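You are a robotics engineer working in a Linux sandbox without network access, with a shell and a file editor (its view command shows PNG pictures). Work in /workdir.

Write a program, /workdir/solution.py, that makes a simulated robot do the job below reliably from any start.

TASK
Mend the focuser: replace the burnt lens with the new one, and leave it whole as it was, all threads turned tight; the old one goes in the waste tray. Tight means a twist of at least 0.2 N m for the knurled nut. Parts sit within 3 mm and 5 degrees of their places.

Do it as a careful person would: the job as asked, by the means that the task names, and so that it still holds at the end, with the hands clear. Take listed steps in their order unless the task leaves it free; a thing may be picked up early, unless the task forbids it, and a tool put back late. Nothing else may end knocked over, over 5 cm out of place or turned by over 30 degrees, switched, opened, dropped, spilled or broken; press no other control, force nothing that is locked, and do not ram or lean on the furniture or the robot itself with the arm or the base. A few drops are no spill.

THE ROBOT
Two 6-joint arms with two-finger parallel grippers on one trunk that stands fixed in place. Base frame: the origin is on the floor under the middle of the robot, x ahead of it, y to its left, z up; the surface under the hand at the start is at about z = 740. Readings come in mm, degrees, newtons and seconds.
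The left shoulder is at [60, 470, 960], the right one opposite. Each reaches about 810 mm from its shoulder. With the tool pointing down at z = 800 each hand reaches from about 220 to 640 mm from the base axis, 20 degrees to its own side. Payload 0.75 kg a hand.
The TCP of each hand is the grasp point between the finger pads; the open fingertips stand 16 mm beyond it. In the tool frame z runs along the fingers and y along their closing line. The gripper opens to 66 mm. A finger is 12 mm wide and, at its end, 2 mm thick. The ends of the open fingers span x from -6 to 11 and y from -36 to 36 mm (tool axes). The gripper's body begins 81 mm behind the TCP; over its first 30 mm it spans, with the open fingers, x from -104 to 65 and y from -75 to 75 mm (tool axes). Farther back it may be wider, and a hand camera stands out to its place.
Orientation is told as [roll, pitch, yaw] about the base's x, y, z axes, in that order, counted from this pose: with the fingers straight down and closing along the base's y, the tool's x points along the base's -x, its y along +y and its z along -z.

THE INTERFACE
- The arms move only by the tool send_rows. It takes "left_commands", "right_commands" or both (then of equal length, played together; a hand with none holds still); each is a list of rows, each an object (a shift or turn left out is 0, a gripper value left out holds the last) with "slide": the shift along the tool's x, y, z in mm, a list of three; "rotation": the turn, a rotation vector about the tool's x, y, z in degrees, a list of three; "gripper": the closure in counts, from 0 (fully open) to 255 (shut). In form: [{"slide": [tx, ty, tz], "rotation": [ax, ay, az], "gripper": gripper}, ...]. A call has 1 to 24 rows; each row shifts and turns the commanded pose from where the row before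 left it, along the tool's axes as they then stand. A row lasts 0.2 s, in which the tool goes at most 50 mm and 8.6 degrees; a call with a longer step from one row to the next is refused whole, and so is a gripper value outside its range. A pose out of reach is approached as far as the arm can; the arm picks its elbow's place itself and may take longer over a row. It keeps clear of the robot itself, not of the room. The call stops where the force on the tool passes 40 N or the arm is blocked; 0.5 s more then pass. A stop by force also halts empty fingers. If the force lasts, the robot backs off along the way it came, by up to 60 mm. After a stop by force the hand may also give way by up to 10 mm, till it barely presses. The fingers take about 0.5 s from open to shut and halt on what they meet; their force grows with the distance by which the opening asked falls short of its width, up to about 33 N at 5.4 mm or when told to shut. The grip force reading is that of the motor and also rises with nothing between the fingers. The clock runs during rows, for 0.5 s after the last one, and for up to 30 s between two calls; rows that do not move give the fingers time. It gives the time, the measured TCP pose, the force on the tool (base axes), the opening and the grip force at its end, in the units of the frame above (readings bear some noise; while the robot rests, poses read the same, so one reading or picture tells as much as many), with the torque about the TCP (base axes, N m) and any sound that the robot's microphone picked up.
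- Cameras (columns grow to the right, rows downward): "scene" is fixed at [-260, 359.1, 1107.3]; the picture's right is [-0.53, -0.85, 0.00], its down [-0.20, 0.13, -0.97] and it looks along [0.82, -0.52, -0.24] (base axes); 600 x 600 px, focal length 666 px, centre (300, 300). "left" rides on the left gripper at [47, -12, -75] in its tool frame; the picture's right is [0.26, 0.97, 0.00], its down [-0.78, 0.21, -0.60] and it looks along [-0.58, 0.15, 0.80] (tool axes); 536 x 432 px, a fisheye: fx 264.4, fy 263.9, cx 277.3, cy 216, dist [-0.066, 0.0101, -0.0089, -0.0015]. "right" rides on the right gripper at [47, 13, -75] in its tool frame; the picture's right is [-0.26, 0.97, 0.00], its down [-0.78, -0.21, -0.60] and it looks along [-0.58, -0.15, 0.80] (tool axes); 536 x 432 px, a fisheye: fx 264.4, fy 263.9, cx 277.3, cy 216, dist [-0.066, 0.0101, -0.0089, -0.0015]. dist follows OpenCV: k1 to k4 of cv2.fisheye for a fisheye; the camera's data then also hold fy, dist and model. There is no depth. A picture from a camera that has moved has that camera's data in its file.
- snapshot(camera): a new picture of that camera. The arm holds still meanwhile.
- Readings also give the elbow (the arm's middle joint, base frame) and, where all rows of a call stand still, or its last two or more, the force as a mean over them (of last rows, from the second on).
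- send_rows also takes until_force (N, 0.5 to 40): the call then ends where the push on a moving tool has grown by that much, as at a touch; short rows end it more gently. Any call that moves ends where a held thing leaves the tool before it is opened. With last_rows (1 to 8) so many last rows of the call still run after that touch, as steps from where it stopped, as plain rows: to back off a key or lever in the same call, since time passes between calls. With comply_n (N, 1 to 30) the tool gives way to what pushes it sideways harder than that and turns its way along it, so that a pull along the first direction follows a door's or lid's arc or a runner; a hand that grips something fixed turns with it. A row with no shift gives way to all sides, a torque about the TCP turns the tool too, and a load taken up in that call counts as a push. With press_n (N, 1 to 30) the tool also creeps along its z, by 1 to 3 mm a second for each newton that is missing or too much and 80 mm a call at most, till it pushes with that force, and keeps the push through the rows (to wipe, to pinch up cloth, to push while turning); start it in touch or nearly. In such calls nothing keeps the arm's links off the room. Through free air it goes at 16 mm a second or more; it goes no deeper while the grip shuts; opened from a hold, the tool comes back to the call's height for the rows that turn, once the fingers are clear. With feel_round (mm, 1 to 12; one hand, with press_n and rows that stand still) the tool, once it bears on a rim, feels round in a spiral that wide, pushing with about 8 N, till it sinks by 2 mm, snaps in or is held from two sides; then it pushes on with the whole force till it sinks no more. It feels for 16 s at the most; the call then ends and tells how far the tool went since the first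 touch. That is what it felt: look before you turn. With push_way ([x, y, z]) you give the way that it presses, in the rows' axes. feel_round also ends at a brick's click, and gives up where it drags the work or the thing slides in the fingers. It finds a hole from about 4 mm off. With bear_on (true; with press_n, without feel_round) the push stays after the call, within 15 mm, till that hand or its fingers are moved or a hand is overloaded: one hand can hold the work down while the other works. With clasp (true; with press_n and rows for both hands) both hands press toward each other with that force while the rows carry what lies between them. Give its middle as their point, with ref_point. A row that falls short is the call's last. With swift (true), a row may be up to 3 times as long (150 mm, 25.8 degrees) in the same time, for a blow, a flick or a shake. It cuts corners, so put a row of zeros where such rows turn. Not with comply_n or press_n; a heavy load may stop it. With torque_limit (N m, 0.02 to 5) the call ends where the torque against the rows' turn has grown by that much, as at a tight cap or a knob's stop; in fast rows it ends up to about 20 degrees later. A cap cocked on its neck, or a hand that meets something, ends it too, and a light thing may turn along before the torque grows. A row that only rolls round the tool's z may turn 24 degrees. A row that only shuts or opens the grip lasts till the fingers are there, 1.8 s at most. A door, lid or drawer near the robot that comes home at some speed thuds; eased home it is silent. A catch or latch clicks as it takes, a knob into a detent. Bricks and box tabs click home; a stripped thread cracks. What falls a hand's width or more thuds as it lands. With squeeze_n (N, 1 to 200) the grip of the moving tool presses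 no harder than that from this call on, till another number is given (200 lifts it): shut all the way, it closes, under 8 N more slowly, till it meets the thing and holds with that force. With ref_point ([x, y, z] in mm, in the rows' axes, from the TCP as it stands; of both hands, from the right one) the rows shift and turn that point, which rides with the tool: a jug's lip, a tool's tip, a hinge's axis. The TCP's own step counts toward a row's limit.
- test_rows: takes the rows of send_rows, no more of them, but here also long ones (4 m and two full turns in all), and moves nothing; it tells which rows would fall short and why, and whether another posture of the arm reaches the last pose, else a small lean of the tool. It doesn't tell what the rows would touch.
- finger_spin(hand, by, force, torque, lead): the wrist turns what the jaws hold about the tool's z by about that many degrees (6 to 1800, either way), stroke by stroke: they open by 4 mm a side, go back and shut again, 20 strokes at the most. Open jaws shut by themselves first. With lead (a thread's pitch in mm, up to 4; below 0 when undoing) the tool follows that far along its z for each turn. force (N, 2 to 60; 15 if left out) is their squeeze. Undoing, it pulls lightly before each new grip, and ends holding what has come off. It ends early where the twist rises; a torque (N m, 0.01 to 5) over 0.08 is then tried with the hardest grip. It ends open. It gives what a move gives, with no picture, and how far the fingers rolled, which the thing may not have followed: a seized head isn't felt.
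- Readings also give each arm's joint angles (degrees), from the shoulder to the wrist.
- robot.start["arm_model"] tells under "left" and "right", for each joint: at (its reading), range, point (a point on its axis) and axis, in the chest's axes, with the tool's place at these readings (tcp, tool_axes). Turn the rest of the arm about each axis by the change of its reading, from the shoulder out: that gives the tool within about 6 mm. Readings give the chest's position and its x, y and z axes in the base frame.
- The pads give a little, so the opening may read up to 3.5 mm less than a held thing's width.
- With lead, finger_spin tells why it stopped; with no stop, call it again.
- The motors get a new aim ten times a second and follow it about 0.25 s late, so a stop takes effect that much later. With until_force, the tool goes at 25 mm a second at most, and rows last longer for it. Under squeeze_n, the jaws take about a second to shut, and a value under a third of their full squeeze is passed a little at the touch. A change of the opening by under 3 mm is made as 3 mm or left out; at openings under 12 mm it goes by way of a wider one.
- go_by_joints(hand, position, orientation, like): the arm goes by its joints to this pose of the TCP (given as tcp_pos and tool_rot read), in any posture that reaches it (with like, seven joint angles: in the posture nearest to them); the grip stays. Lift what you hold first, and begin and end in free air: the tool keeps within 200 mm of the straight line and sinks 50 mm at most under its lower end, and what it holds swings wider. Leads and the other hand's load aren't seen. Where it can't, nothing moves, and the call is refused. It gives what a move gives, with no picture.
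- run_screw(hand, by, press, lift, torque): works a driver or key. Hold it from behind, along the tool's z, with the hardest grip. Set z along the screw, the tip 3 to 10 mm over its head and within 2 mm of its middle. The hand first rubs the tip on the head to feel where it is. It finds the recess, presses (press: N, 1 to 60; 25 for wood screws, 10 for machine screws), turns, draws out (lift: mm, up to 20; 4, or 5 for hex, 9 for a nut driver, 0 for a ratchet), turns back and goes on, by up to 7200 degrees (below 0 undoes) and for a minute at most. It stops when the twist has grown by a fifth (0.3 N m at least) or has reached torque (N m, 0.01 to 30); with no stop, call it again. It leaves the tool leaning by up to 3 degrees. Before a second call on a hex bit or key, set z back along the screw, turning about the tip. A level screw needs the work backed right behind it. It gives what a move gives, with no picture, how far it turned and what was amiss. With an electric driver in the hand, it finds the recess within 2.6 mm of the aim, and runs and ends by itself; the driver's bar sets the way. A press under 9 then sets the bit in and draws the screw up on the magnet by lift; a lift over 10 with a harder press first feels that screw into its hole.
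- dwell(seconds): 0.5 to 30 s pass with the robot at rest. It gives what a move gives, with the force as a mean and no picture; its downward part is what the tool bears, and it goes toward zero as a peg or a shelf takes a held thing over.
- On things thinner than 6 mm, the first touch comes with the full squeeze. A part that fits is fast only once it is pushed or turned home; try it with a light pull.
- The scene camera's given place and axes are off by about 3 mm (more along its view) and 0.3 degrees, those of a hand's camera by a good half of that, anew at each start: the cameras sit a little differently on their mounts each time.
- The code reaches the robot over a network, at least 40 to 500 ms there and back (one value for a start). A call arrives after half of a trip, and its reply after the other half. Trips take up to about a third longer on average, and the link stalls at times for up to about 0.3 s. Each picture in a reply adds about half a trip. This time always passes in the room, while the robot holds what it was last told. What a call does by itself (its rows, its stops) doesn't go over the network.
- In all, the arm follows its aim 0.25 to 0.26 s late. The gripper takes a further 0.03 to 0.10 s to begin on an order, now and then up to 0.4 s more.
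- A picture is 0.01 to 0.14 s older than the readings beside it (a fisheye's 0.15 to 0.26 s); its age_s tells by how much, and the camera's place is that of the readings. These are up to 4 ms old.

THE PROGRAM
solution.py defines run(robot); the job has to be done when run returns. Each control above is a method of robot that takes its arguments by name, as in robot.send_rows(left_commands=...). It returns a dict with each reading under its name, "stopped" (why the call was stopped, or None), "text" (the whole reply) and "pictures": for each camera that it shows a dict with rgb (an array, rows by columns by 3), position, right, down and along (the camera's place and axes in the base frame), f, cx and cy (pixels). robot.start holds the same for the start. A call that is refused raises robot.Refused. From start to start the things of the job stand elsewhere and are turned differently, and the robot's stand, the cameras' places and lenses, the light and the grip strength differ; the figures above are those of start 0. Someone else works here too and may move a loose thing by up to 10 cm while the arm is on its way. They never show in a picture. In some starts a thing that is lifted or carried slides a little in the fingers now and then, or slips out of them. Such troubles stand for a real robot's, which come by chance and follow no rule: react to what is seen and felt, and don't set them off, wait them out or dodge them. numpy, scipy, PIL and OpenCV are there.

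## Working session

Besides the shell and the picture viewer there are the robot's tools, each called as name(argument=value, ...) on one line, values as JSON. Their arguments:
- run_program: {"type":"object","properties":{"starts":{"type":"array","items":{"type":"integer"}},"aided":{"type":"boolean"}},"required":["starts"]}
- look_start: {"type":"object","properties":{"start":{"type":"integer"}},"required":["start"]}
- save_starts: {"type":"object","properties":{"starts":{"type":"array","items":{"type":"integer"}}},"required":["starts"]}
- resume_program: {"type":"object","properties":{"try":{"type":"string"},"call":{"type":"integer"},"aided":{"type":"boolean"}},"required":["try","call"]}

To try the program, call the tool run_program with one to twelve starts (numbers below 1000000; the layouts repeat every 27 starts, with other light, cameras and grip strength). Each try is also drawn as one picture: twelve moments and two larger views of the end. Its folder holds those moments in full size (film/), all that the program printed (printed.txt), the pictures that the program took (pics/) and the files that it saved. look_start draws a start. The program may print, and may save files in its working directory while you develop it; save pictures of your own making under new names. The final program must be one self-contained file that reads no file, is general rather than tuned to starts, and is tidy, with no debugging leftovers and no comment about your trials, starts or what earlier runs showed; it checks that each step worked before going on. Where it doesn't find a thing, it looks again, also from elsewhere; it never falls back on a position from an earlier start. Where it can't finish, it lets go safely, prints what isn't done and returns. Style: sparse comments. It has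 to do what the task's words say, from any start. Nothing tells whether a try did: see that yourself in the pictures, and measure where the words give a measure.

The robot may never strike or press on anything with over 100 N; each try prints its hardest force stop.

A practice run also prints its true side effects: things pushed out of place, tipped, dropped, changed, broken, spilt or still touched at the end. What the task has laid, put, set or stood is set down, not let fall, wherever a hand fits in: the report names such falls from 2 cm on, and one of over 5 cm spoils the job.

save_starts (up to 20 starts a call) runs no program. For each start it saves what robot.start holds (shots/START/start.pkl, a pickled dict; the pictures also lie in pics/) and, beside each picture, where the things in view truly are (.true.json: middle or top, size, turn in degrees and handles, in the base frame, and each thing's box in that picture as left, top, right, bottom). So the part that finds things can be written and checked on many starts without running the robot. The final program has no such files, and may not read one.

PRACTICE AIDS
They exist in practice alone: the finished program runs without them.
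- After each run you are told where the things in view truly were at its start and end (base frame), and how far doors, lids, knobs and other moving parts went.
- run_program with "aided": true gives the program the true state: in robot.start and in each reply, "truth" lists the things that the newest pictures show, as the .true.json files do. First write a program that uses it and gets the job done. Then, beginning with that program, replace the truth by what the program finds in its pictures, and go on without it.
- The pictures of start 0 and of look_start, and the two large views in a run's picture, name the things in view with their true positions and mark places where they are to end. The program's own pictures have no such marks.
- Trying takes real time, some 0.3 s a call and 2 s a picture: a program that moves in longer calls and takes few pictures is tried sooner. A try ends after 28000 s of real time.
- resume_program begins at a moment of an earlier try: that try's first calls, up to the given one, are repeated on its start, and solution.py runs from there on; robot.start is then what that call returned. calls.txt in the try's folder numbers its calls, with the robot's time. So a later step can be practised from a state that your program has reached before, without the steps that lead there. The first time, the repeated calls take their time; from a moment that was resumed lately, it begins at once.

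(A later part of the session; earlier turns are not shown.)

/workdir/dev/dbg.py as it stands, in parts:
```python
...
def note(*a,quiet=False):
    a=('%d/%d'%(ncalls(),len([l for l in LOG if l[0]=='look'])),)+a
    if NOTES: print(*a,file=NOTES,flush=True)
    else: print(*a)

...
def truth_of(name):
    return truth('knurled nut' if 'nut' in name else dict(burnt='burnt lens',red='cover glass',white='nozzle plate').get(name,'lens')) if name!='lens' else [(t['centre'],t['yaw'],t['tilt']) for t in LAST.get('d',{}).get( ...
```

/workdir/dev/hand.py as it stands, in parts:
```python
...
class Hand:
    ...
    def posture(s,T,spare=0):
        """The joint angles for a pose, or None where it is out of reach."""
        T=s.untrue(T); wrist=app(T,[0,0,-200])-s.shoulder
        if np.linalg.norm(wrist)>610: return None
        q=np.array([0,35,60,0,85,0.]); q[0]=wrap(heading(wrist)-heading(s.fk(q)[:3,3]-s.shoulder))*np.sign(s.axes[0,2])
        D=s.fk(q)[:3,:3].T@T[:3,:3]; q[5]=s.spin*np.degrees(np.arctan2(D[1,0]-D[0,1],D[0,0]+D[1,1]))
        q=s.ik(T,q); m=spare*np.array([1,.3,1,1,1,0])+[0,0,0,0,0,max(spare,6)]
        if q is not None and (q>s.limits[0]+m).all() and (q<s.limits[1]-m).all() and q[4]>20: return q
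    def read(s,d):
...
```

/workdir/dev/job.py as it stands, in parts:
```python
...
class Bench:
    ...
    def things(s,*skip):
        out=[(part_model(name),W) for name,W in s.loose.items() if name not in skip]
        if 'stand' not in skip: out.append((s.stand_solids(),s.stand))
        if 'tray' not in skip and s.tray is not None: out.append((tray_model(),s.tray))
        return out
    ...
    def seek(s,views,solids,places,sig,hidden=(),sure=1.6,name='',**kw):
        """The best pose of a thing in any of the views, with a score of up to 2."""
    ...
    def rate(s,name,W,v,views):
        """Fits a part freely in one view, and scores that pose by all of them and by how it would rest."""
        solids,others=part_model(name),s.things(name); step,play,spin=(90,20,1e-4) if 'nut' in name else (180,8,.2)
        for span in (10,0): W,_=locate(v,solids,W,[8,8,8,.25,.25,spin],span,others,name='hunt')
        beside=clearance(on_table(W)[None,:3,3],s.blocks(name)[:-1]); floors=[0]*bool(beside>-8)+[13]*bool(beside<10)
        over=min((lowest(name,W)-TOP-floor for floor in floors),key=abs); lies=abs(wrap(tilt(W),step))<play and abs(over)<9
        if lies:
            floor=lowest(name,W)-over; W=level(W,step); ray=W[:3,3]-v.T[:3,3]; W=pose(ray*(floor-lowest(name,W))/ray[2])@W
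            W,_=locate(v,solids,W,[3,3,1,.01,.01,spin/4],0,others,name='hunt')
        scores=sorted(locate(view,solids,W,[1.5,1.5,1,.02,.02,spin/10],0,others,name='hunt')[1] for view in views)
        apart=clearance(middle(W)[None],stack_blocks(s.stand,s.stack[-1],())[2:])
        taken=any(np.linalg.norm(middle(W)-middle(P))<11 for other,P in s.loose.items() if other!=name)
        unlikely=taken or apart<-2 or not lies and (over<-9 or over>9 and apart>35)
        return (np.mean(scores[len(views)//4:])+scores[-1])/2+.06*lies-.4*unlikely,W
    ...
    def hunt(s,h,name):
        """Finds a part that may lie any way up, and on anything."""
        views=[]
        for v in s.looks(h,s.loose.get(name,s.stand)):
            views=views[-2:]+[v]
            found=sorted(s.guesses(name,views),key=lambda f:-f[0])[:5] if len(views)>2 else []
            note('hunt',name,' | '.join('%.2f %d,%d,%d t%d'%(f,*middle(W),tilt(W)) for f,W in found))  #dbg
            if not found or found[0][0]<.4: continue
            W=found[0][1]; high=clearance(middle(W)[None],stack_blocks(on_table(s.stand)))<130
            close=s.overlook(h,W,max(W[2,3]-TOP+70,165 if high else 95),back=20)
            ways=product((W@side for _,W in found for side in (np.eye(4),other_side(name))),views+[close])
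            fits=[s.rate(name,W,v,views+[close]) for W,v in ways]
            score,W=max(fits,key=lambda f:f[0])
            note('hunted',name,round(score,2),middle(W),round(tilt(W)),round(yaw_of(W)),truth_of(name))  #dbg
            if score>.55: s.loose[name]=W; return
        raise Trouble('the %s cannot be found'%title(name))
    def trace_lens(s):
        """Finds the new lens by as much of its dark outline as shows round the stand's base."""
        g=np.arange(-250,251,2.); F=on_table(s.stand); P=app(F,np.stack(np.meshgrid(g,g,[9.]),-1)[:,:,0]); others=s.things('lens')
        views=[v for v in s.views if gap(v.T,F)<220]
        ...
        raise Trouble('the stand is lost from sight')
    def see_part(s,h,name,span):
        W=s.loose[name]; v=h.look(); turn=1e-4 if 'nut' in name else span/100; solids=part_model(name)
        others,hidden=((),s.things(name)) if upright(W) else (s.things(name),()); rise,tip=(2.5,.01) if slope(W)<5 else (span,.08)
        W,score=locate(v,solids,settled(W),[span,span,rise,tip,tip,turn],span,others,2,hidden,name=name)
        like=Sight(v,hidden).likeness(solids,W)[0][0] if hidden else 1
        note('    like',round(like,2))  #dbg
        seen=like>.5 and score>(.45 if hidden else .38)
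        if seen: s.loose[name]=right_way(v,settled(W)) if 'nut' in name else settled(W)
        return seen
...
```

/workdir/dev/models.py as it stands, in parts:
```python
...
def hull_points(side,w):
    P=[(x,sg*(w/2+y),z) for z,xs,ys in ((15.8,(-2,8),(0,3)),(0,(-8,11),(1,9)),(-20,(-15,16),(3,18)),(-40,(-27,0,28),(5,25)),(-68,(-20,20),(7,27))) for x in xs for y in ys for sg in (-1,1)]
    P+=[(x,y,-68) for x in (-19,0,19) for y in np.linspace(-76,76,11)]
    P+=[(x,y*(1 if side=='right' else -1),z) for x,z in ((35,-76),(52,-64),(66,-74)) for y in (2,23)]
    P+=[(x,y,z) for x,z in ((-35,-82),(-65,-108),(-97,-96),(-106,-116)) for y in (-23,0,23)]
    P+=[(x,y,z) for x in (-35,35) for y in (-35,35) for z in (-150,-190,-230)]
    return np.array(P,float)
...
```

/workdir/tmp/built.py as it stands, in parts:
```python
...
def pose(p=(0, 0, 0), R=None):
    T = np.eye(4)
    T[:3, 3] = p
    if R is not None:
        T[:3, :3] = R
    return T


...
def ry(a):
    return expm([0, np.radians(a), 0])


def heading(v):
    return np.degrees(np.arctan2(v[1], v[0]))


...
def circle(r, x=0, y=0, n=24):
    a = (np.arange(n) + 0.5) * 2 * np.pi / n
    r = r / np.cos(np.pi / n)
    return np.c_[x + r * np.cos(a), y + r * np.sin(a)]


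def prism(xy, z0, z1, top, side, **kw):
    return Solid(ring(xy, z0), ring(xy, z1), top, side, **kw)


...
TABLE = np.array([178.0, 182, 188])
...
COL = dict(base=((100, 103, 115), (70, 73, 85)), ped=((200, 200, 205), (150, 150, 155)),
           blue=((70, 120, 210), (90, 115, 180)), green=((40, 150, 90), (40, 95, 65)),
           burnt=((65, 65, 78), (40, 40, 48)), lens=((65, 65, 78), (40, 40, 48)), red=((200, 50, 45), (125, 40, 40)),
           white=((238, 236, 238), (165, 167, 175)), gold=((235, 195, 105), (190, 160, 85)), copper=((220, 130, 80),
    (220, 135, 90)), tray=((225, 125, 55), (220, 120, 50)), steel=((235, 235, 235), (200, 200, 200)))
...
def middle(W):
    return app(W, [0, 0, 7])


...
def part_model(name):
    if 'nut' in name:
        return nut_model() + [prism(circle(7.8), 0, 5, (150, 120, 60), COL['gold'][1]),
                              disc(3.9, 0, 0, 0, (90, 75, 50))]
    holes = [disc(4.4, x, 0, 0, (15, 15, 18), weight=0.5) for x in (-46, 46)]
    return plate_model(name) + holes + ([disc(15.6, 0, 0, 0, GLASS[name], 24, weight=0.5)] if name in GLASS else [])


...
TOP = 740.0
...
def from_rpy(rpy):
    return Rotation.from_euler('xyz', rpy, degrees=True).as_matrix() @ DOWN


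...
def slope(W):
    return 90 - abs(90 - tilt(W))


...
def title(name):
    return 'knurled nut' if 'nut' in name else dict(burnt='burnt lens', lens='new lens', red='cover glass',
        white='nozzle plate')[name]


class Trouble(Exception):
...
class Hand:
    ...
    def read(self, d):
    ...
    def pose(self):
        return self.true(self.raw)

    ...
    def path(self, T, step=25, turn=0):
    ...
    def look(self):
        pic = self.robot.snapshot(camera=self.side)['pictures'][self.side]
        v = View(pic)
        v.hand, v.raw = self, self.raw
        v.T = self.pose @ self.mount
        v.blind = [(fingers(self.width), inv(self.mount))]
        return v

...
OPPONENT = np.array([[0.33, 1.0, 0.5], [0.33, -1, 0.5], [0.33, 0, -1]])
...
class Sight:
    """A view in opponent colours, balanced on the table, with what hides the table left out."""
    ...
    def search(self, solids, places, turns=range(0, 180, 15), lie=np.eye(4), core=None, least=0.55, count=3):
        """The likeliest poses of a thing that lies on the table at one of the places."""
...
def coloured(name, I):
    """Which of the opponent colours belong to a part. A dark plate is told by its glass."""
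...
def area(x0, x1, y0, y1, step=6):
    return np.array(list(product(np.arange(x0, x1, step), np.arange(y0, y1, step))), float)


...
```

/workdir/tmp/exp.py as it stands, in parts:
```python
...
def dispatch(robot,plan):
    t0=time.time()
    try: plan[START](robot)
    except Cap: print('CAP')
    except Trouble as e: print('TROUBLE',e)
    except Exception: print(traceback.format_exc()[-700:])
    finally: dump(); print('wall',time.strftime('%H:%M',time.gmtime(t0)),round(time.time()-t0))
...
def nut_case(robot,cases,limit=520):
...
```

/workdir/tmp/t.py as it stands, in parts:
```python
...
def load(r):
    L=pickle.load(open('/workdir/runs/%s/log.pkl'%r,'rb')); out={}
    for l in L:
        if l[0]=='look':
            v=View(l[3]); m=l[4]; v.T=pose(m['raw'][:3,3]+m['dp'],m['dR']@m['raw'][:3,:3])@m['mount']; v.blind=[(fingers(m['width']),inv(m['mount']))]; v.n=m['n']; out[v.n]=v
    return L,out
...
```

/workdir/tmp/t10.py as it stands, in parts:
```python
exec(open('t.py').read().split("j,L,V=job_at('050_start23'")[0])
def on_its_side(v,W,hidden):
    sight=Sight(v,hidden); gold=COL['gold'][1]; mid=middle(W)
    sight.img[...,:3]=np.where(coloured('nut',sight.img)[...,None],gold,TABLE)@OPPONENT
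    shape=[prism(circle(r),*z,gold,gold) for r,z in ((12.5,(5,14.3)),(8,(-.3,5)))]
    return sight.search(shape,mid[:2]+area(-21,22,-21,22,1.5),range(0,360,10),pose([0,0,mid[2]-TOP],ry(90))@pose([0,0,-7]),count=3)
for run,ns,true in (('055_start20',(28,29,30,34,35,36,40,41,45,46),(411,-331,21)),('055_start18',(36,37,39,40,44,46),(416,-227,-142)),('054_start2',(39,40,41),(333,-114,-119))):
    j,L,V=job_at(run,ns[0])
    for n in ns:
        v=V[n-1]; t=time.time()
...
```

```bash
cd /workdir/tmp; cat > t6.py <<'E'
import sys,time;sys.path[:0]=['/workdir/dev']
from job import *
import glob
for run in sorted(glob.glob('/workdir/runs/05[3-5]*')):
    try: L=pickle.load(open(run+'/log.pkl','rb'))
    except Exception: continue
    seen=set()
    for l in L:
        if l[0]=='rows' and l[1]=='right':
            d=l[2]; T=pose(d['right_tcp_pos'],from_rpy(d['right_tool_rot'])); P=app(T,hull_points('right',d['right_width'])); w=app(T,[0,0,-200]); r=np.hypot(*P[:,:2].T)
            bad="robot's body" in d['text']; key=(bad,*I(w/25))
            if (bad or np.hypot(*w[:2])<245) and key not in seen: seen.add(key); print(run[-11:],'BODY' if bad else 'ok  ',I(T[:3,3]),'wrist',I(w),round(np.hypot(*w[:2])),'nearest',I(P[r.argmin()]),round(r.min()),I(d['right_joint angles']))
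E
python3 t6.py
```

```text
/054_start2 ok   [ 323 -114  914] wrist [ 217  -43 1068] 222 nearest [ 160  -45 1069] 166 [ 70  26   0  90 -39  78 118]
/054_start2 ok   [ 323 -114  806] wrist [216 -41 959] 220 nearest [158 -43 959] 164 [ 70  38   0  94 -43  67 130]
/054_start2 ok   [ 323 -114  766] wrist [217 -42 919] 221 nearest [159 -44 919] 165 [ 70  44   0  93 -44  63 133]
/054_start2 ok   [ 323 -115  812] wrist [218 -41 965] 221 nearest [160 -43 965] 165 [ 70  38   0  93 -42  68 128]
/054_start2 ok   [ 324 -114  907] wrist [ 218  -42 1060] 222 nearest [ 160  -44 1061] 166 [ 70  27   0  90 -40  78 119]
/054_start2 ok   [ 320 -106  905] wrist [ 204  -52 1059] 210 nearest [ 147  -63 1059] 160 [ 71  25   0  94 -42  72 -65]
/054_start2 BODY [ 319 -108  828] wrist [201 -54 981] 209 nearest [145 -66 980] 159 [ 71  33   0  98 -46  63 -56]
/054_start2 ok   [ 315 -108  826] wrist [229 -47 996] 234 nearest [172 -58 872] 181 [ 68  34   0  93 -34  66 -69]
/054_start2 ok   [ 358 -106  941] wrist [ 224  -77 1087] 237 nearest [ 169  -93 1081] 193 [ 67  20   0  97 -48  64 -66]
/054_start2 ok   [ 320 -137  911] wrist [ 163 -116 1033] 200 nearest [ 131  -67 1033] 147 [ 74  17   0 114 -64  61 -42]
/054_start2 BODY [ 303 -166  870] wrist [ 143 -123  983] 189 nearest [115 -73 977] 136 [ 76  22   0 119 -66  65 -34]
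/054_start2 ok   [ 280 -163  858] wrist [ 131 -126  986] 182 nearest [ 95 -82 979] 125 [ 78  21   0 120 -61  61 -46]
/054_start2 ok   [250 -95 835] wrist [114 -84 982] 142 nearest [ 75 -42 984] 86 [ 82  26   0 111 -56  55 -47]
/054_start2 BODY [249 -94 834] wrist [114 -84 982] 142 nearest [ 75 -41 984] 86 [ 82  26   0 111 -55  55 -47]
/054_start2 ok   [293 -60 887] wrist [ 131  -28 1000] 134 nearest [ 78 -44 981] 89 [ 81  32   0  95 -61  72 -43]
/054_start2 ok   [ 319 -163  881] wrist [176 -85 997] 196 nearest [121 -86 981] 148 [ 73  26   0 108 -56  74 -36]
/054_start2 ok   [ 315 -158  868] wrist [ 180 -102 1005] 207 nearest [ 157  -49 1005] 165 [ 72  23   0 111 -54  64 -43]
/054_start2 ok   [282 114 973] wrist [ 232   70 1161] 242 nearest [ 177   59 1176] 187 [ 72  52   0  25 -10  86  19]
/054_start2 ok   [ 245   27 1083] wrist [ 184   33 1273] 187 nearest [ 144   -3 1293] 144 [ 76  46   0  14 -20 116  63]
/054_start2 ok   [ 225 -227 1257] wrist [ 101 -148 1392] 179 nearest [  57 -114 1376] 127 [ 83  -1   0  65 -55 126  46]
/054_start2 ok   [ 346  -39 1251] wrist [ 148  -42 1281] 154 nearest [ 115    1 1262] 115 [ 78  16   0  64 -79  79  95]
/054_start2 ok   [ 313    9 1410] wrist [ 126  -62 1402] 140 nearest [  81  -29 1419] 86 [ 81  29   0  17 -70  67 109]
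/054_start4 ok   [336 -99 913] wrist [ 224  -24 1061] 225 nearest [ 166  -25 1059] 168 [ 70  30   0  85 -42  80 119]
/054_start4 ok   [338 -96 808] wrist [227 -21 956] 228 nearest [169 -22 954] 171 [ 70  42   0  87 -44  70 129]
/054_start4 ok   [ 338 -100  764] wrist [228 -25 913] 230 nearest [170 -27 912] 172 [ 69  47   0  87 -45  66 131]
/055_start2 BODY [ 303 -115  842] wrist [ 200 -221  977] 298 nearest [ 206 -104  877] 231 [  61   15    0  135 -145   20  -20]
/055_start2 BODY [ 188 -300  848] wrist [ 154 -241 1036] 286 nearest [ 106 -211 1050] 236 [  68   -2    0  141  -19   55 -116]
/055_start2 BODY [ 197 -174  838] wrist [ 150 -224 1026] 270 nearest [ 119 -143  899] 187 [  70    2    0  138  -21   22 -130]
/055_start2 ok   [ 234   -7 1005] wrist [ 166 -179 1081] 245 nearest [ 140  -34 1039] 144 [  70    2    0  125 -175   14   16]
/055_start2 ok   [ 251    9 1008] wrist [ 172 -168 1059] 240 nearest [115 -69 982] 135 [  70    6    0  124 -171   25   39]
/055_start2 ok   [175  56 983] wrist [ 105 -129 1017] 166 nearest [ 85   8 974] 86 [  82   15    0  121 -158   38 -142]
/055_start2 ok   [183  51 968] wrist [  95 -124 1007] 157 nearest [ 86  29 998] 91 [  84   17    0  120 -148   40 -175]
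/055_start2 ok   [ 74  71 957] wrist [-10 -91 876] 91 nearest [  6  12 979] 13 [ 100   42    0  110 -146   92 -155]
/055_start2 BODY [ 62  93 930] wrist [-30 -69 859] 76 nearest [  3 -14 830] 15 [ 103   48    0  103 -141   88 -156]
/055_start2 ok   [122 200 918] wrist [  63   38 1019] 74 nearest [  10   16 1012] 19 [  90   40    0   76  -72   18 -176]
/055_start2 ok   [ 126  271 1047] wrist [ 11 119 987] 119 nearest [  16   66 1012] 68 [  95   64    0   36 -123   49  -60]
/055_start2 ok   [ 337   37 1129] wrist [ 139   59 1148] 151 nearest [ 103   16 1136] 104 [ 82  39   0  52 -85  88 -27]
/055_start2 ok   [ 410  -28 1145] wrist [ 225   42 1177] 229 nearest [ 179   12 1160] 179 [ 72  40   0  45 -81  94 -23]
/055_start2 BODY [ 275 -157  838] wrist [200  27 861] 202 nearest [153  44 833] 159 [ 74  60   0  71 -45 121 143]
/055_start2 ok   [ 275 -157  838] wrist [200  27 861] 202 nearest [153  44 833] 159 [ 74  60   0  71 -45 121 143]
/055_start4 ok   [353 -83 915] wrist [ 243   -6 1062] 243 nearest [ 185   -6 1060] 185 [ 68  35   0  77 -41  83 117]
/055_start4 ok   [350 -83 809] wrist [241  -7 959] 241 nearest [183  -7 957] 183 [ 69  44   0  81 -43  72 126]
/055_start4 ok   [354 -81 769] wrist [244  -7 919] 244 nearest [186  -8 917] 186 [ 68  50   0  80 -44  68 129]
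/055_start4 ok   [355 -80 936] wrist [ 244   -5 1085] 245 nearest [ 187   -6 1083] 187 [ 68  34   0  74 -41  85 113]
```

```bash
cd /workdir/tmp; cat > t6.py <<'E'
import sys,time;sys.path[:0]=['/workdir/dev']
from job import *
import glob
for run in sorted(glob.glob('/workdir/runs/04[6-9]*')+glob.glob('/workdir/runs/05[0-5]*')):
    try: L=pickle.load(open(run+'/log.pkl','rb'))
    except Exception: continue
    Q=np.array([l[2][l[1]+'_joint angles'] for l in L if l[0]=='rows'])
    if len(Q) and (Q[:,5].min()<42 or np.abs(Q[:,4]).max()>70 or Q[:,3].max()>128): print(run[-11:],'bend min',I(Q[:,5].min()),'twist max',I(np.abs(Q[:,4]).max()),'elbow max',I(Q[:,3].max()),sum('out of reach' in l[2]['text'] for l in L if l[0]=='rows'))
E
timeout 500 python3 t6.py
```

```text
/047_start1 bend min 38 twist max 7 elbow max 116 0
/047_start9 bend min 36 twist max 12 elbow max 113 0
048_start15 bend min 33 twist max 18 elbow max 142 0
/048_start5 bend min 33 twist max 20 elbow max 114 0
/049_start1 bend min 30 twist max 7 elbow max 130 0
049_start15 bend min 32 twist max 11 elbow max 119 0
049_start17 bend min 35 twist max 24 elbow max 116 0
/049_start3 bend min 39 twist max 42 elbow max 117 0
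/049_start9 bend min 32 twist max 4 elbow max 127 0
/050_start0 bend min 40 twist max 51 elbow max 112 0
050_start15 bend min 34 twist max 5 elbow max 113 0
050_start21 bend min 40 twist max 3 elbow max 112 0
050_start23 bend min 28 twist max 87 elbow max 130 0
050_start26 bend min 34 twist max 3 elbow max 124 0
050_start27 bend min 38 twist max 44 elbow max 112 0
/050_start4 bend min 28 twist max 49 elbow max 132 0
050_start42 bend min 27 twist max 14 elbow max 140 0
051_start12 bend min 38 twist max 2 elbow max 116 0
051_start13 bend min 30 twist max 80 elbow max 136 0
051_start14 bend min 39 twist max 92 elbow max 121 0
051_start23 bend min 32 twist max 41 elbow max 122 0
051_start26 bend min 34 twist max 3 elbow max 124 0
/051_start4 bend min 23 twist max 126 elbow max 131 0
/051_start6 bend min 38 twist max 80 elbow max 136 0
/051_start7 bend min 38 twist max 4 elbow max 113 0
/052_start0 bend min 39 twist max 47 elbow max 113 0
052_start12 bend min 37 twist max 49 elbow max 117 0
052_start13 bend min 29 twist max 5 elbow max 126 0
052_start19 bend min 23 twist max 47 elbow max 128 0
052_start20 bend min 22 twist max 58 elbow max 134 0
052_start21 bend min 27 twist max 29 elbow max 131 0
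052_start25 bend min 38 twist max 6 elbow max 118 0
052_start26 bend min 27 twist max 4 elbow max 134 0
/052_start5 bend min 25 twist max 43 elbow max 136 0
/052_start8 bend min 23 twist max 37 elbow max 120 0
053_start10 bend min 31 twist max 51 elbow max 131 0
053_start11 bend min 36 twist max 36 elbow max 116 0
053_start13 bend min 29 twist max 90 elbow max 126 0
053_start14 bend min 34 twist max 33 elbow max 123 0
053_start19 bend min 30 twist max 14 elbow max 127 0
/053_start2 bend min 33 twist max 18 elbow max 123 0
053_start22 bend min 36 twist max 19 elbow max 121 0
053_start24 bend min 32 twist max 56 elbow max 127 0
/053_start4 bend min 32 twist max 56 elbow max 122 0
/053_start6 bend min 34 twist max 37 elbow max 126 0
/053_start7 bend min 32 twist max 66 elbow max 129 0
/053_start8 bend min 23 twist max 51 elbow max 120 0
054_start12 bend min 30 twist max 14 elbow max 132 0
054_start14 bend min 34 twist max 34 elbow max 123 0
054_start18 bend min 37 twist max 48 elbow max 114 0
054_start19 bend min 17 twist max 156 elbow max 139 0
/054_start2 bend min -67 twist max 161 elbow max 135 30
054_start20 bend min 32 twist max 16 elbow max 128 0
/054_start4 bend min 13 twist max 156 elbow max 132 0
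/054_start6 bend min 18 twist max 138 elbow max 124 0
/054_start7 bend min 14 twist max 159 elbow max 142 0
/054_start8 bend min 21 twist max 35 elbow max 116 0
055_start10 bend min 28 twist max 8 elbow max 112 0
055_start11 bend min 12 twist max 156 elbow max 131 0
055_start12 bend min 15 twist max 159 elbow max 150 0
055_start14 bend min 15 twist max 151 elbow max 135 0
055_start18 bend min 13 twist max 156 elbow max 134 0
/055_start2 bend min 7 twist max 176 elbow max 141 37
055_start20 bend min 16 twist max 153 elbow max 148 0
/055_start4 bend min 14 twist max 154 elbow max 127 0
/055_start6 bend min 19 twist max 138 elbow max 125 0
/055_start7 bend min 41 twist max 16 elbow max 112 0
```

```bash
cd /workdir; python3 - <<'E'
def edit(p,*pairs):
    t=open(p).read()
    for a,b in pairs:
        assert t.count(a)==1,(a,t.count(a)); t=t.replace(a,b)
    open(p,'w').write(t)
open('dev/seek.py','a').write('''def on_its_side(v,W,hidden):
    """How well a nut that lies on its side near W matches the gold in a view, and its pose."""
    sight=Sight(v,hidden); gold=COL['gold'][1]; mid=middle(W)
    sight.img[...,:3]=np.where(coloured('nut',sight.img)[...,None],gold,TABLE)@OPPONENT
    shape=[prism(circle(r),*z,gold,gold) for r,z in ((12.5,(5,14.3)),(8,(-.3,5)))]
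    lie=pose([0,0,12.3+13*(mid[2]>TOP+19)],ry(90))@pose([0,0,-7])
    return sight.search(shape,mid[:2]+area(-24,25,-24,25,1.5),range(0,360,10),lie,count=1)[0]
''')
edit('dev/job.py',
("""        W=s.loose[name]; v=h.look(); turn=1e-4 if 'nut' in name else span/100; solids=part_model(name)
""","""        W=s.loose[name]; v=h.look(); turn=1e-4 if 'nut' in name else span/100; solids=part_model(name)
        if 'nut' in name and slope(W)>80: return s.see_rolled(v,name)
"""),
("""    def see_part(s,h,name,span):
""","""    def see_rolled(s,v,name):
        like,W=on_its_side(v,s.loose[name],s.things(name))
        note('  rolled',round(like,2),middle(W),round(heading(W[:3,2])),truth_of(name))  #dbg
        if like>.8: s.loose[name]=W
        return like>.8
    def see_part(s,h,name,span):
"""),
("""            if score>.55: s.loose[name]=W; return
        raise Trouble('the %s cannot be found'%title(name))""","""            if score>.55:
                s.loose[name]=W
                if 'nut' in name and slope(W)>30: s.see_rolled(close,name)
                return
        raise Trouble('the %s cannot be found'%title(name))"""),
("np.linalg.norm(middle(W)-middle(P))<11 for","np.linalg.norm(middle(W)-middle(P))<(22 if 'nut' in name else 11) for"))
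edit('dev/hand.py',("and q[4]>20","and q[4]>20 and abs(q[3])<100"))
E
cat > solution.py <<'E'
import sys;sys.path[:0]=['/workdir/dev','/workdir/tmp']
from exp import *
plan={n:(lambda r:nut_case(r,['over'])) for n in (6,12,20,10)}
plan.update({n:(lambda r:nut_case(r,['side','side'],330)) for n in (2,11,18,22)})
def run(robot): dispatch(robot,plan)
E
python3 tools/build.py tmp/built.py | grep -v unread
```

```text
unused: []
2379 lines
```

run_program(starts=[6,12,20,10,2,11,18,22], aided=true)

```text
start 6: the program ran to its end; ended at 557 s after 307 calls; force stops 0; side effects: none; picture: runs/056_start6/film.png
truly, at the start (base frame, mm): service stand middle [529.0, -147.0, 797.0], turned -133.0 degrees; collimator middle [529.0, -147.0, 766.0], turned -133.0 degrees; spacer block middle [529.0, -147.0, 785.0], turned -133.0 degrees; lens middle [514.0, -348.0, 748.0], turned -88.0 degrees; cover glass middle [529.0, -147.0, 820.0], turned -133.0 degrees; nozzle plate middle [529.0, -147.0, 843.0], turned -133.0 degrees; knurled nut middle [561.0, -114.0, 847.0], turned -133.0 degrees; knurled nut middle [498.0, -181.0, 847.0], turned -133.0 degrees; burnt lens middle [529.0, -147.0, 804.0], turned -133.0 degrees; waste tray top [510.0, 180.0, 744.0], turned -90.0 degrees; cylinder barrel middle [245.0, 240.0, 765.0], turned -81.0 degrees; waste tray middle [510.0, 180.0, 755.0], turned -90.0 degrees
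truly, at the end (base frame, mm): service stand middle [475.0, -176.0, 797.0], turned -135.0 degrees; collimator middle [475.0, -176.0, 766.0], turned -135.0 degrees; spacer block middle [475.0, -176.0, 785.0], turned -135.0 degrees; lens middle [514.0, -348.0, 748.0], turned -88.0 degrees; cover glass middle [475.0, -176.0, 820.0], turned -135.0 degrees; nozzle plate middle [475.0, -176.0, 843.0], turned -135.0 degrees; knurled nut middle [374.0, -100.0, 747.0], turned 27.0 degrees; knurled nut middle [442.0, -209.0, 847.0], turned -134.0 degrees; burnt lens middle [475.0, -176.0, 804.0], turned -135.0 degrees; waste tray top [510.0, 180.0, 744.0], turned -90.0 degrees; waste tray middle [510.0, 180.0, 755.0], turned -90.0 degrees; cylinder barrel middle [245.0, 240.0, 765.0], turned -81.0 degrees; leaflet middle [770.0, -168.0, 873.0], turned -88.0 degrees
staged 370,-97,752 y-129 t90 442,-209,847 y-134 t0 90
upside down fell 362,-84,747 y-154 t180 442,-209,847 y-134 t0 -> now 362,-84,747 y-154 t180 442,-209,847 y-134 t0 thinks [365 -92 747] 0 41 s
   fetched 357,-75,776 y31 t0 442,-209,847 y-134 t0 541
wall 09:37 920

start 12: the program ran to its end; ended at 692 s after 358 calls; force stops 17, the hardest at 57 N; side effects: none; picture: runs/056_start12/film.png
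truly, at the start (base frame, mm): service stand middle [377.0, -162.0, 797.0], turned -27.0 degrees; collimator middle [377.0, -162.0, 766.0], turned -27.0 degrees; spacer block middle [377.0, -162.0, 785.0], turned -27.0 degrees; lens middle [597.0, -252.0, 748.0], turned -70.0 degrees; cover glass middle [377.0, -162.0, 820.0], turned -27.0 degrees; nozzle plate middle [377.0, -162.0, 843.0], turned -27.0 degrees; knurled nut middle [336.0, -141.0, 847.0], turned -27.0 degrees; knurled nut middle [418.0, -183.0, 847.0], turned -27.0 degrees; burnt lens middle [377.0, -162.0, 804.0], turned -27.0 degrees; waste tray top [564.0, 84.0, 744.0], turned 154.0 degrees; waste tray middle [564.0, 84.0, 755.0], turned 154.0 degrees; cylinder barrel middle [295.0, 290.0, 765.0], turned -81.0 degrees
truly, at the end (base frame, mm): service stand middle [377.0, -162.0, 797.0], turned -27.0 degrees; collimator middle [377.0, -161.0, 766.0], turned -27.0 degrees; spacer block middle [377.0, -161.0, 785.0], turned -27.0 degrees; lens middle [597.0, -252.0, 748.0], turned -70.0 degrees; cover glass middle [377.0, -161.0, 820.0], turned -27.0 degrees; nozzle plate middle [377.0, -161.0, 843.0], turned -27.0 degrees; knurled nut middle [385.0, -297.0, 747.0], turned 8.0 degrees; knurled nut middle [418.0, -182.0, 847.0], turned -27.0 degrees; burnt lens middle [377.0, -161.0, 804.0], turned -27.0 degrees; cylinder barrel middle [295.0, 290.0, 765.0], turned -81.0 degrees; waste tray middle [564.0, 84.0, 755.0], turned 154.0 degrees
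staged 380,-286,752 y26 t90 418,-183,847 y-27 t0 90
upside down fell 385,-297,747 y8 t180 418,-183,847 y-27 t0 -> now 385,-297,747 y8 t180 418,-183,847 y-27 t0 thinks [ 385 -302  747] 0 44 s
case over failed: the knurled nut cannot be taken where it lies
wall 09:36 1292

start 20: the program ran to its end; ended at 643 s after 289 calls; force stops 0; side effects: none; picture: runs/056_start20/film.png
truly, at the start (base frame, mm): service stand middle [403.0, -197.0, 797.0], turned -30.0 degrees; collimator middle [403.0, -197.0, 766.0], turned -30.0 degrees; spacer block middle [403.0, -197.0, 785.0], turned -30.0 degrees; lens middle [606.0, -332.0, 748.0], turned -74.0 degrees; cover glass middle [403.0, -197.0, 820.0], turned -30.0 degrees; nozzle plate middle [403.0, -197.0, 843.0], turned -30.0 degrees; knurled nut middle [363.0, -174.0, 847.0], turned -30.0 degrees; knurled nut middle [443.0, -220.0, 847.0], turned -30.0 degrees; burnt lens middle [403.0, -197.0, 804.0], turned -30.0 degrees; waste tray top [510.0, 180.0, 744.0], turned -90.0 degrees; cylinder barrel middle [245.0, 240.0, 765.0], turned -81.0 degrees; waste tray middle [510.0, 180.0, 755.0], turned -90.0 degrees
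truly, at the end (base frame, mm): 
staged 411,-330,752 y-160 t90 443,-220,847 y-30 t0 90
upside down fell  -> now  thinks [ 409 -346  747] 0 45 s
case over failed: the knurled nut cannot be taken where it lies
wall 09:36 947

start 10: the program ran to its end; ended at 481 s after 276 calls; force stops 0; side effects: none; picture: runs/056_start10/film.png
truly, at the start (base frame, mm): service stand middle [486.0, -269.0, 797.0], turned -153.0 degrees; collimator middle [486.0, -268.0, 766.0], turned -153.0 degrees; spacer block middle [486.0, -268.0, 785.0], turned -153.0 degrees; lens middle [376.0, -443.0, 748.0], turned 44.0 degrees; cover glass middle [486.0, -269.0, 820.0], turned -153.0 degrees; nozzle plate middle [486.0, -269.0, 843.0], turned -153.0 degrees; knurled nut middle [527.0, -248.0, 847.0], turned -153.0 degrees; knurled nut middle [445.0, -290.0, 847.0], turned -153.0 degrees; burnt lens middle [486.0, -268.0, 804.0], turned -153.0 degrees; waste tray top [510.0, 130.0, 744.0], turned -90.0 degrees; cylinder barrel middle [245.0, 190.0, 765.0], turned -81.0 degrees; waste tray middle [510.0, 130.0, 755.0], turned -90.0 degrees; leaflet middle [707.0, -231.0, 873.0], turned -92.0 degrees
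truly, at the end (base frame, mm): service stand middle [486.0, -268.0, 797.0], turned -153.0 degrees; collimator middle [486.0, -268.0, 766.0], turned -153.0 degrees; spacer block middle [486.0, -268.0, 785.0], turned -153.0 degrees; lens middle [376.0, -443.0, 748.0], turned 44.0 degrees; cover glass middle [486.0, -268.0, 820.0], turned -153.0 degrees; nozzle plate middle [486.0, -268.0, 843.0], turned -153.0 degrees; knurled nut middle [378.0, -179.0, 747.0], turned -139.0 degrees; knurled nut middle [445.0, -289.0, 847.0], turned -153.0 degrees; burnt lens middle [486.0, -268.0, 804.0], turned -153.0 degrees; waste tray top [510.0, 130.0, 744.0], turned -90.0 degrees; leaflet middle [707.0, -231.0, 873.0], turned -92.0 degrees; cylinder barrel middle [245.0, 190.0, 765.0], turned -81.0 degrees; waste tray middle [510.0, 130.0, 755.0], turned -90.0 degrees
staged 383,-188,752 y-143 t90 445,-289,847 y-153 t0 90
upside down fell 378,-179,747 y-139 t180 445,-289,847 y-153 t0 -> now 378,-179,747 y-139 t180 445,-289,847 y-153 t0 thinks [ 388 -177  747] 0 37 s
case over failed: the knurled nut cannot be taken where it lies
wall 09:37 699

start 2: the program ran to its end; ended at 508 s after 324 calls; force stops 0; side effects: none; picture: runs/056_start2/film.png
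truly, at the start (base frame, mm): service stand middle [457.0, -66.0, 797.0], turned -54.0 degrees; collimator middle [457.0, -66.0, 766.0], turned -54.0 degrees; spacer block middle [457.0, -66.0, 785.0], turned -54.0 degrees; lens middle [644.0, -437.0, 748.0], turned -85.0 degrees; cover glass middle [457.0, -66.0, 820.0], turned -54.0 degrees; nozzle plate middle [457.0, -66.0, 843.0], turned -54.0 degrees; knurled nut middle [430.0, -29.0, 847.0], turned -54.0 degrees; knurled nut middle [484.0, -103.0, 847.0], turned -54.0 degrees; burnt lens middle [457.0, -66.0, 804.0], turned -54.0 degrees; waste tray top [560.0, 180.0, 744.0], turned -90.0 degrees; cylinder barrel middle [295.0, 240.0, 765.0], turned -81.0 degrees; waste tray middle [560.0, 180.0, 755.0], turned -90.0 degrees
truly, at the end (base frame, mm): service stand middle [457.0, -109.0, 797.0], turned -53.0 degrees; collimator middle [457.0, -109.0, 766.0], turned -53.0 degrees; spacer block middle [457.0, -109.0, 785.0], turned -53.0 degrees; lens middle [451.0, -271.0, 748.0], turned -31.0 degrees; cover glass middle [457.0, -109.0, 820.0], turned -53.0 degrees; nozzle plate middle [457.0, -109.0, 843.0], turned -53.0 degrees; knurled nut middle [329.0, -106.0, 747.0], turned -93.0 degrees; knurled nut middle [485.0, -146.0, 847.0], turned -53.0 degrees; burnt lens middle [457.0, -109.0, 804.0], turned -53.0 degrees; waste tray top [560.0, 180.0, 744.0], turned -90.0 degrees; cylinder barrel middle [295.0, 240.0, 765.0], turned -81.0 degrees; waste tray middle [560.0, 180.0, 755.0], turned -90.0 degrees
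side fell 314,-136,752 y-122 t90 485,-146,847 y-53 t0 -> now 328,-99,747 y-92 t0 485,-146,847 y-53 t0 thinks [326 -99 747] 0 137 s
   fetched 329,-100,774 y-93 t0 485,-146,847 y-53 t0 497
wall 09:36 846

start 11: the program ran to its end; ended at 377 s after 267 calls; force stops 0; side effects: none; picture: runs/056_start11/film.png
truly, at the start (base frame, mm): service stand middle [496.0, -114.0, 797.0], turned -27.0 degrees; collimator middle [496.0, -114.0, 766.0], turned -27.0 degrees; spacer block middle [496.0, -114.0, 785.0], turned -27.0 degrees; lens middle [686.0, -358.0, 748.0], turned -69.0 degrees; cover glass middle [496.0, -114.0, 820.0], turned -27.0 degrees; nozzle plate middle [496.0, -114.0, 843.0], turned -27.0 degrees; knurled nut middle [456.0, -93.0, 847.0], turned -27.0 degrees; knurled nut middle [537.0, -135.0, 847.0], turned -27.0 degrees; burnt lens middle [496.0, -114.0, 804.0], turned -27.0 degrees; waste tray top [560.0, 180.0, 744.0], turned -90.0 degrees; cylinder barrel middle [295.0, 240.0, 765.0], turned -81.0 degrees; waste tray middle [560.0, 180.0, 755.0], turned -90.0 degrees
truly, at the end (base frame, mm): service stand middle [467.0, -136.0, 797.0], turned -26.0 degrees; collimator middle [466.0, -136.0, 766.0], turned -27.0 degrees; spacer block middle [466.0, -136.0, 785.0], turned -26.0 degrees; lens middle [686.0, -358.0, 748.0], turned -69.0 degrees; cover glass middle [466.0, -136.0, 820.0], turned -27.0 degrees; nozzle plate middle [466.0, -136.0, 843.0], turned -27.0 degrees; knurled nut middle [463.0, -257.0, 747.0], turned 14.0 degrees; burnt lens middle [466.0, -136.0, 804.0], turned -27.0 degrees; waste tray top [560.0, 180.0, 744.0], turned -90.0 degrees; cylinder barrel middle [295.0, 240.0, 765.0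], turned -81.0 degrees
side fell 476,-231,747 y32 t0 508,-157,847 y-26 t0 -> now 476,-231,747 y32 t0 508,-157,847 y-26 t0 thinks [ 475 -234  747] 0 44 s
   fetched 465,-255,778 y15 t0 508,-157,847 y-26 t0 366
wall 09:37 608

start 18: the program ran to its end; ended at 630 s after 290 calls; force stops 0; side effects: none; picture: runs/056_start18/film.png
truly, at the start (base frame, mm): service stand middle [413.0, 18.0, 797.0], turned -45.0 degrees; collimator middle [413.0, 18.0, 766.0], turned -45.0 degrees; spacer block middle [413.0, 18.0, 785.0], turned -45.0 degrees; lens middle [606.0, -375.0, 748.0], turned -87.0 degrees; cover glass middle [413.0, 18.0, 820.0], turned -45.0 degrees; nozzle plate middle [413.0, 18.0, 843.0], turned -45.0 degrees; knurled nut middle [380.0, 50.0, 847.0], turned -45.0 degrees; knurled nut middle [446.0, -14.0, 847.0], turned -45.0 degrees; burnt lens middle [413.0, 18.0, 804.0], turned -45.0 degrees; waste tray top [510.0, 280.0, 744.0], turned -90.0 degrees; cylinder barrel middle [245.0, 340.0, 765.0], turned -81.0 degrees; waste tray middle [510.0, 280.0, 755.0], turned -90.0 degrees; leaflet middle [739.0, 14.0, 873.0], turned -98.0 degrees
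truly, at the end (base frame, mm): service stand middle [447.0, -91.0, 797.0], turned -40.0 degrees; collimator middle [447.0, -91.0, 766.0], turned -40.0 degrees; spacer block middle [447.0, -91.0, 785.0], turned -40.0 degrees; lens middle [606.0, -375.0, 748.0], turned -87.0 degrees; cover glass middle [447.0, -91.0, 820.0], turned -40.0 degrees; nozzle plate middle [447.0, -91.0, 843.0], turned -40.0 degrees; knurled nut middle [406.0, -240.0, 752.0], turned -142.0 degrees; knurled nut middle [482.0, -121.0, 847.0], turned -40.0 degrees; burnt lens middle [447.0, -91.0, 804.0], turned -40.0 degrees; waste tray top [510.0, 280.0, 744.0], turned -90.0 degrees; cylinder barrel middle [245.0, 340.0, 765.0], turned -81.0 degrees; waste tray middle [510.0, 280.0, 755.0], turned -90.0 degrees; leaflet middle [739.0, 14.0, 873.0], turned -98.0 degrees
side fell 406,-240,752 y-142 t90 482,-121,847 y-40 t0 -> TROUBLE the knurled nut cannot be gripped where it lies; TROUBLE the knurled nut cannot be found; TROUBLE the knurled nut cannot be gripped where it lies; CAP
wall 09:37 1095

start 22: the program ran to its end; ended at 454 s after 268 calls; force stops 0; side effects: none; picture: runs/056_start22/film.png
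truly, at the start (base frame, mm): service stand middle [450.0, -100.0, 797.0], turned -90.0 degrees; collimator middle [450.0, -99.0, 766.0], turned -90.0 degrees; spacer block middle [450.0, -99.0, 785.0], turned -90.0 degrees; lens middle [512.0, -298.0, 748.0], turned -62.0 degrees; cover glass middle [450.0, -99.0, 820.0], turned -90.0 degrees; nozzle plate middle [450.0, -99.0, 843.0], turned -90.0 degrees; knurled nut middle [450.0, -54.0, 847.0], turned -90.0 degrees; knurled nut middle [450.0, -146.0, 847.0], turned -90.0 degrees; burnt lens middle [450.0, -99.0, 804.0], turned -90.0 degrees; waste tray top [510.0, 280.0, 744.0], turned -90.0 degrees; cylinder barrel middle [245.0, 340.0, 765.0], turned -81.0 degrees; waste tray middle [510.0, 280.0, 755.0], turned -90.0 degrees
truly, at the end (base frame, mm): service stand middle [436.0, -116.0, 797.0], turned -88.0 degrees; collimator middle [436.0, -116.0, 766.0], turned -88.0 degrees; spacer block middle [436.0, -116.0, 785.0], turned -88.0 degrees; lens middle [512.0, -298.0, 748.0], turned -62.0 degrees; cover glass middle [436.0, -116.0, 820.0], turned -88.0 degrees; nozzle plate middle [436.0, -116.0, 843.0], turned -88.0 degrees; knurled nut middle [313.0, -117.0, 747.0], turned 104.0 degrees; knurled nut middle [438.0, -162.0, 847.0], turned -88.0 degrees; burnt lens middle [436.0, -116.0, 804.0], turned -88.0 degrees; waste tray top [510.0, 280.0, 744.0], turned -90.0 degrees; cylinder barrel middle [245.0, 340.0, 765.0], turned -81.0 degrees; waste tray middle [510.0, 280.0, 755.0], turned -90.0 degrees
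side fell 301,-127,752 y-124 t90 438,-162,847 y-88 t0 -> now 317,-107,747 y105 t0 438,-162,847 y-88 t0 thinks [ 317 -113  747] 0 179 s
   fetched 319,-105,778 y105 t0 438,-162,847 y-88 t0 444
wall 09:36 719
```

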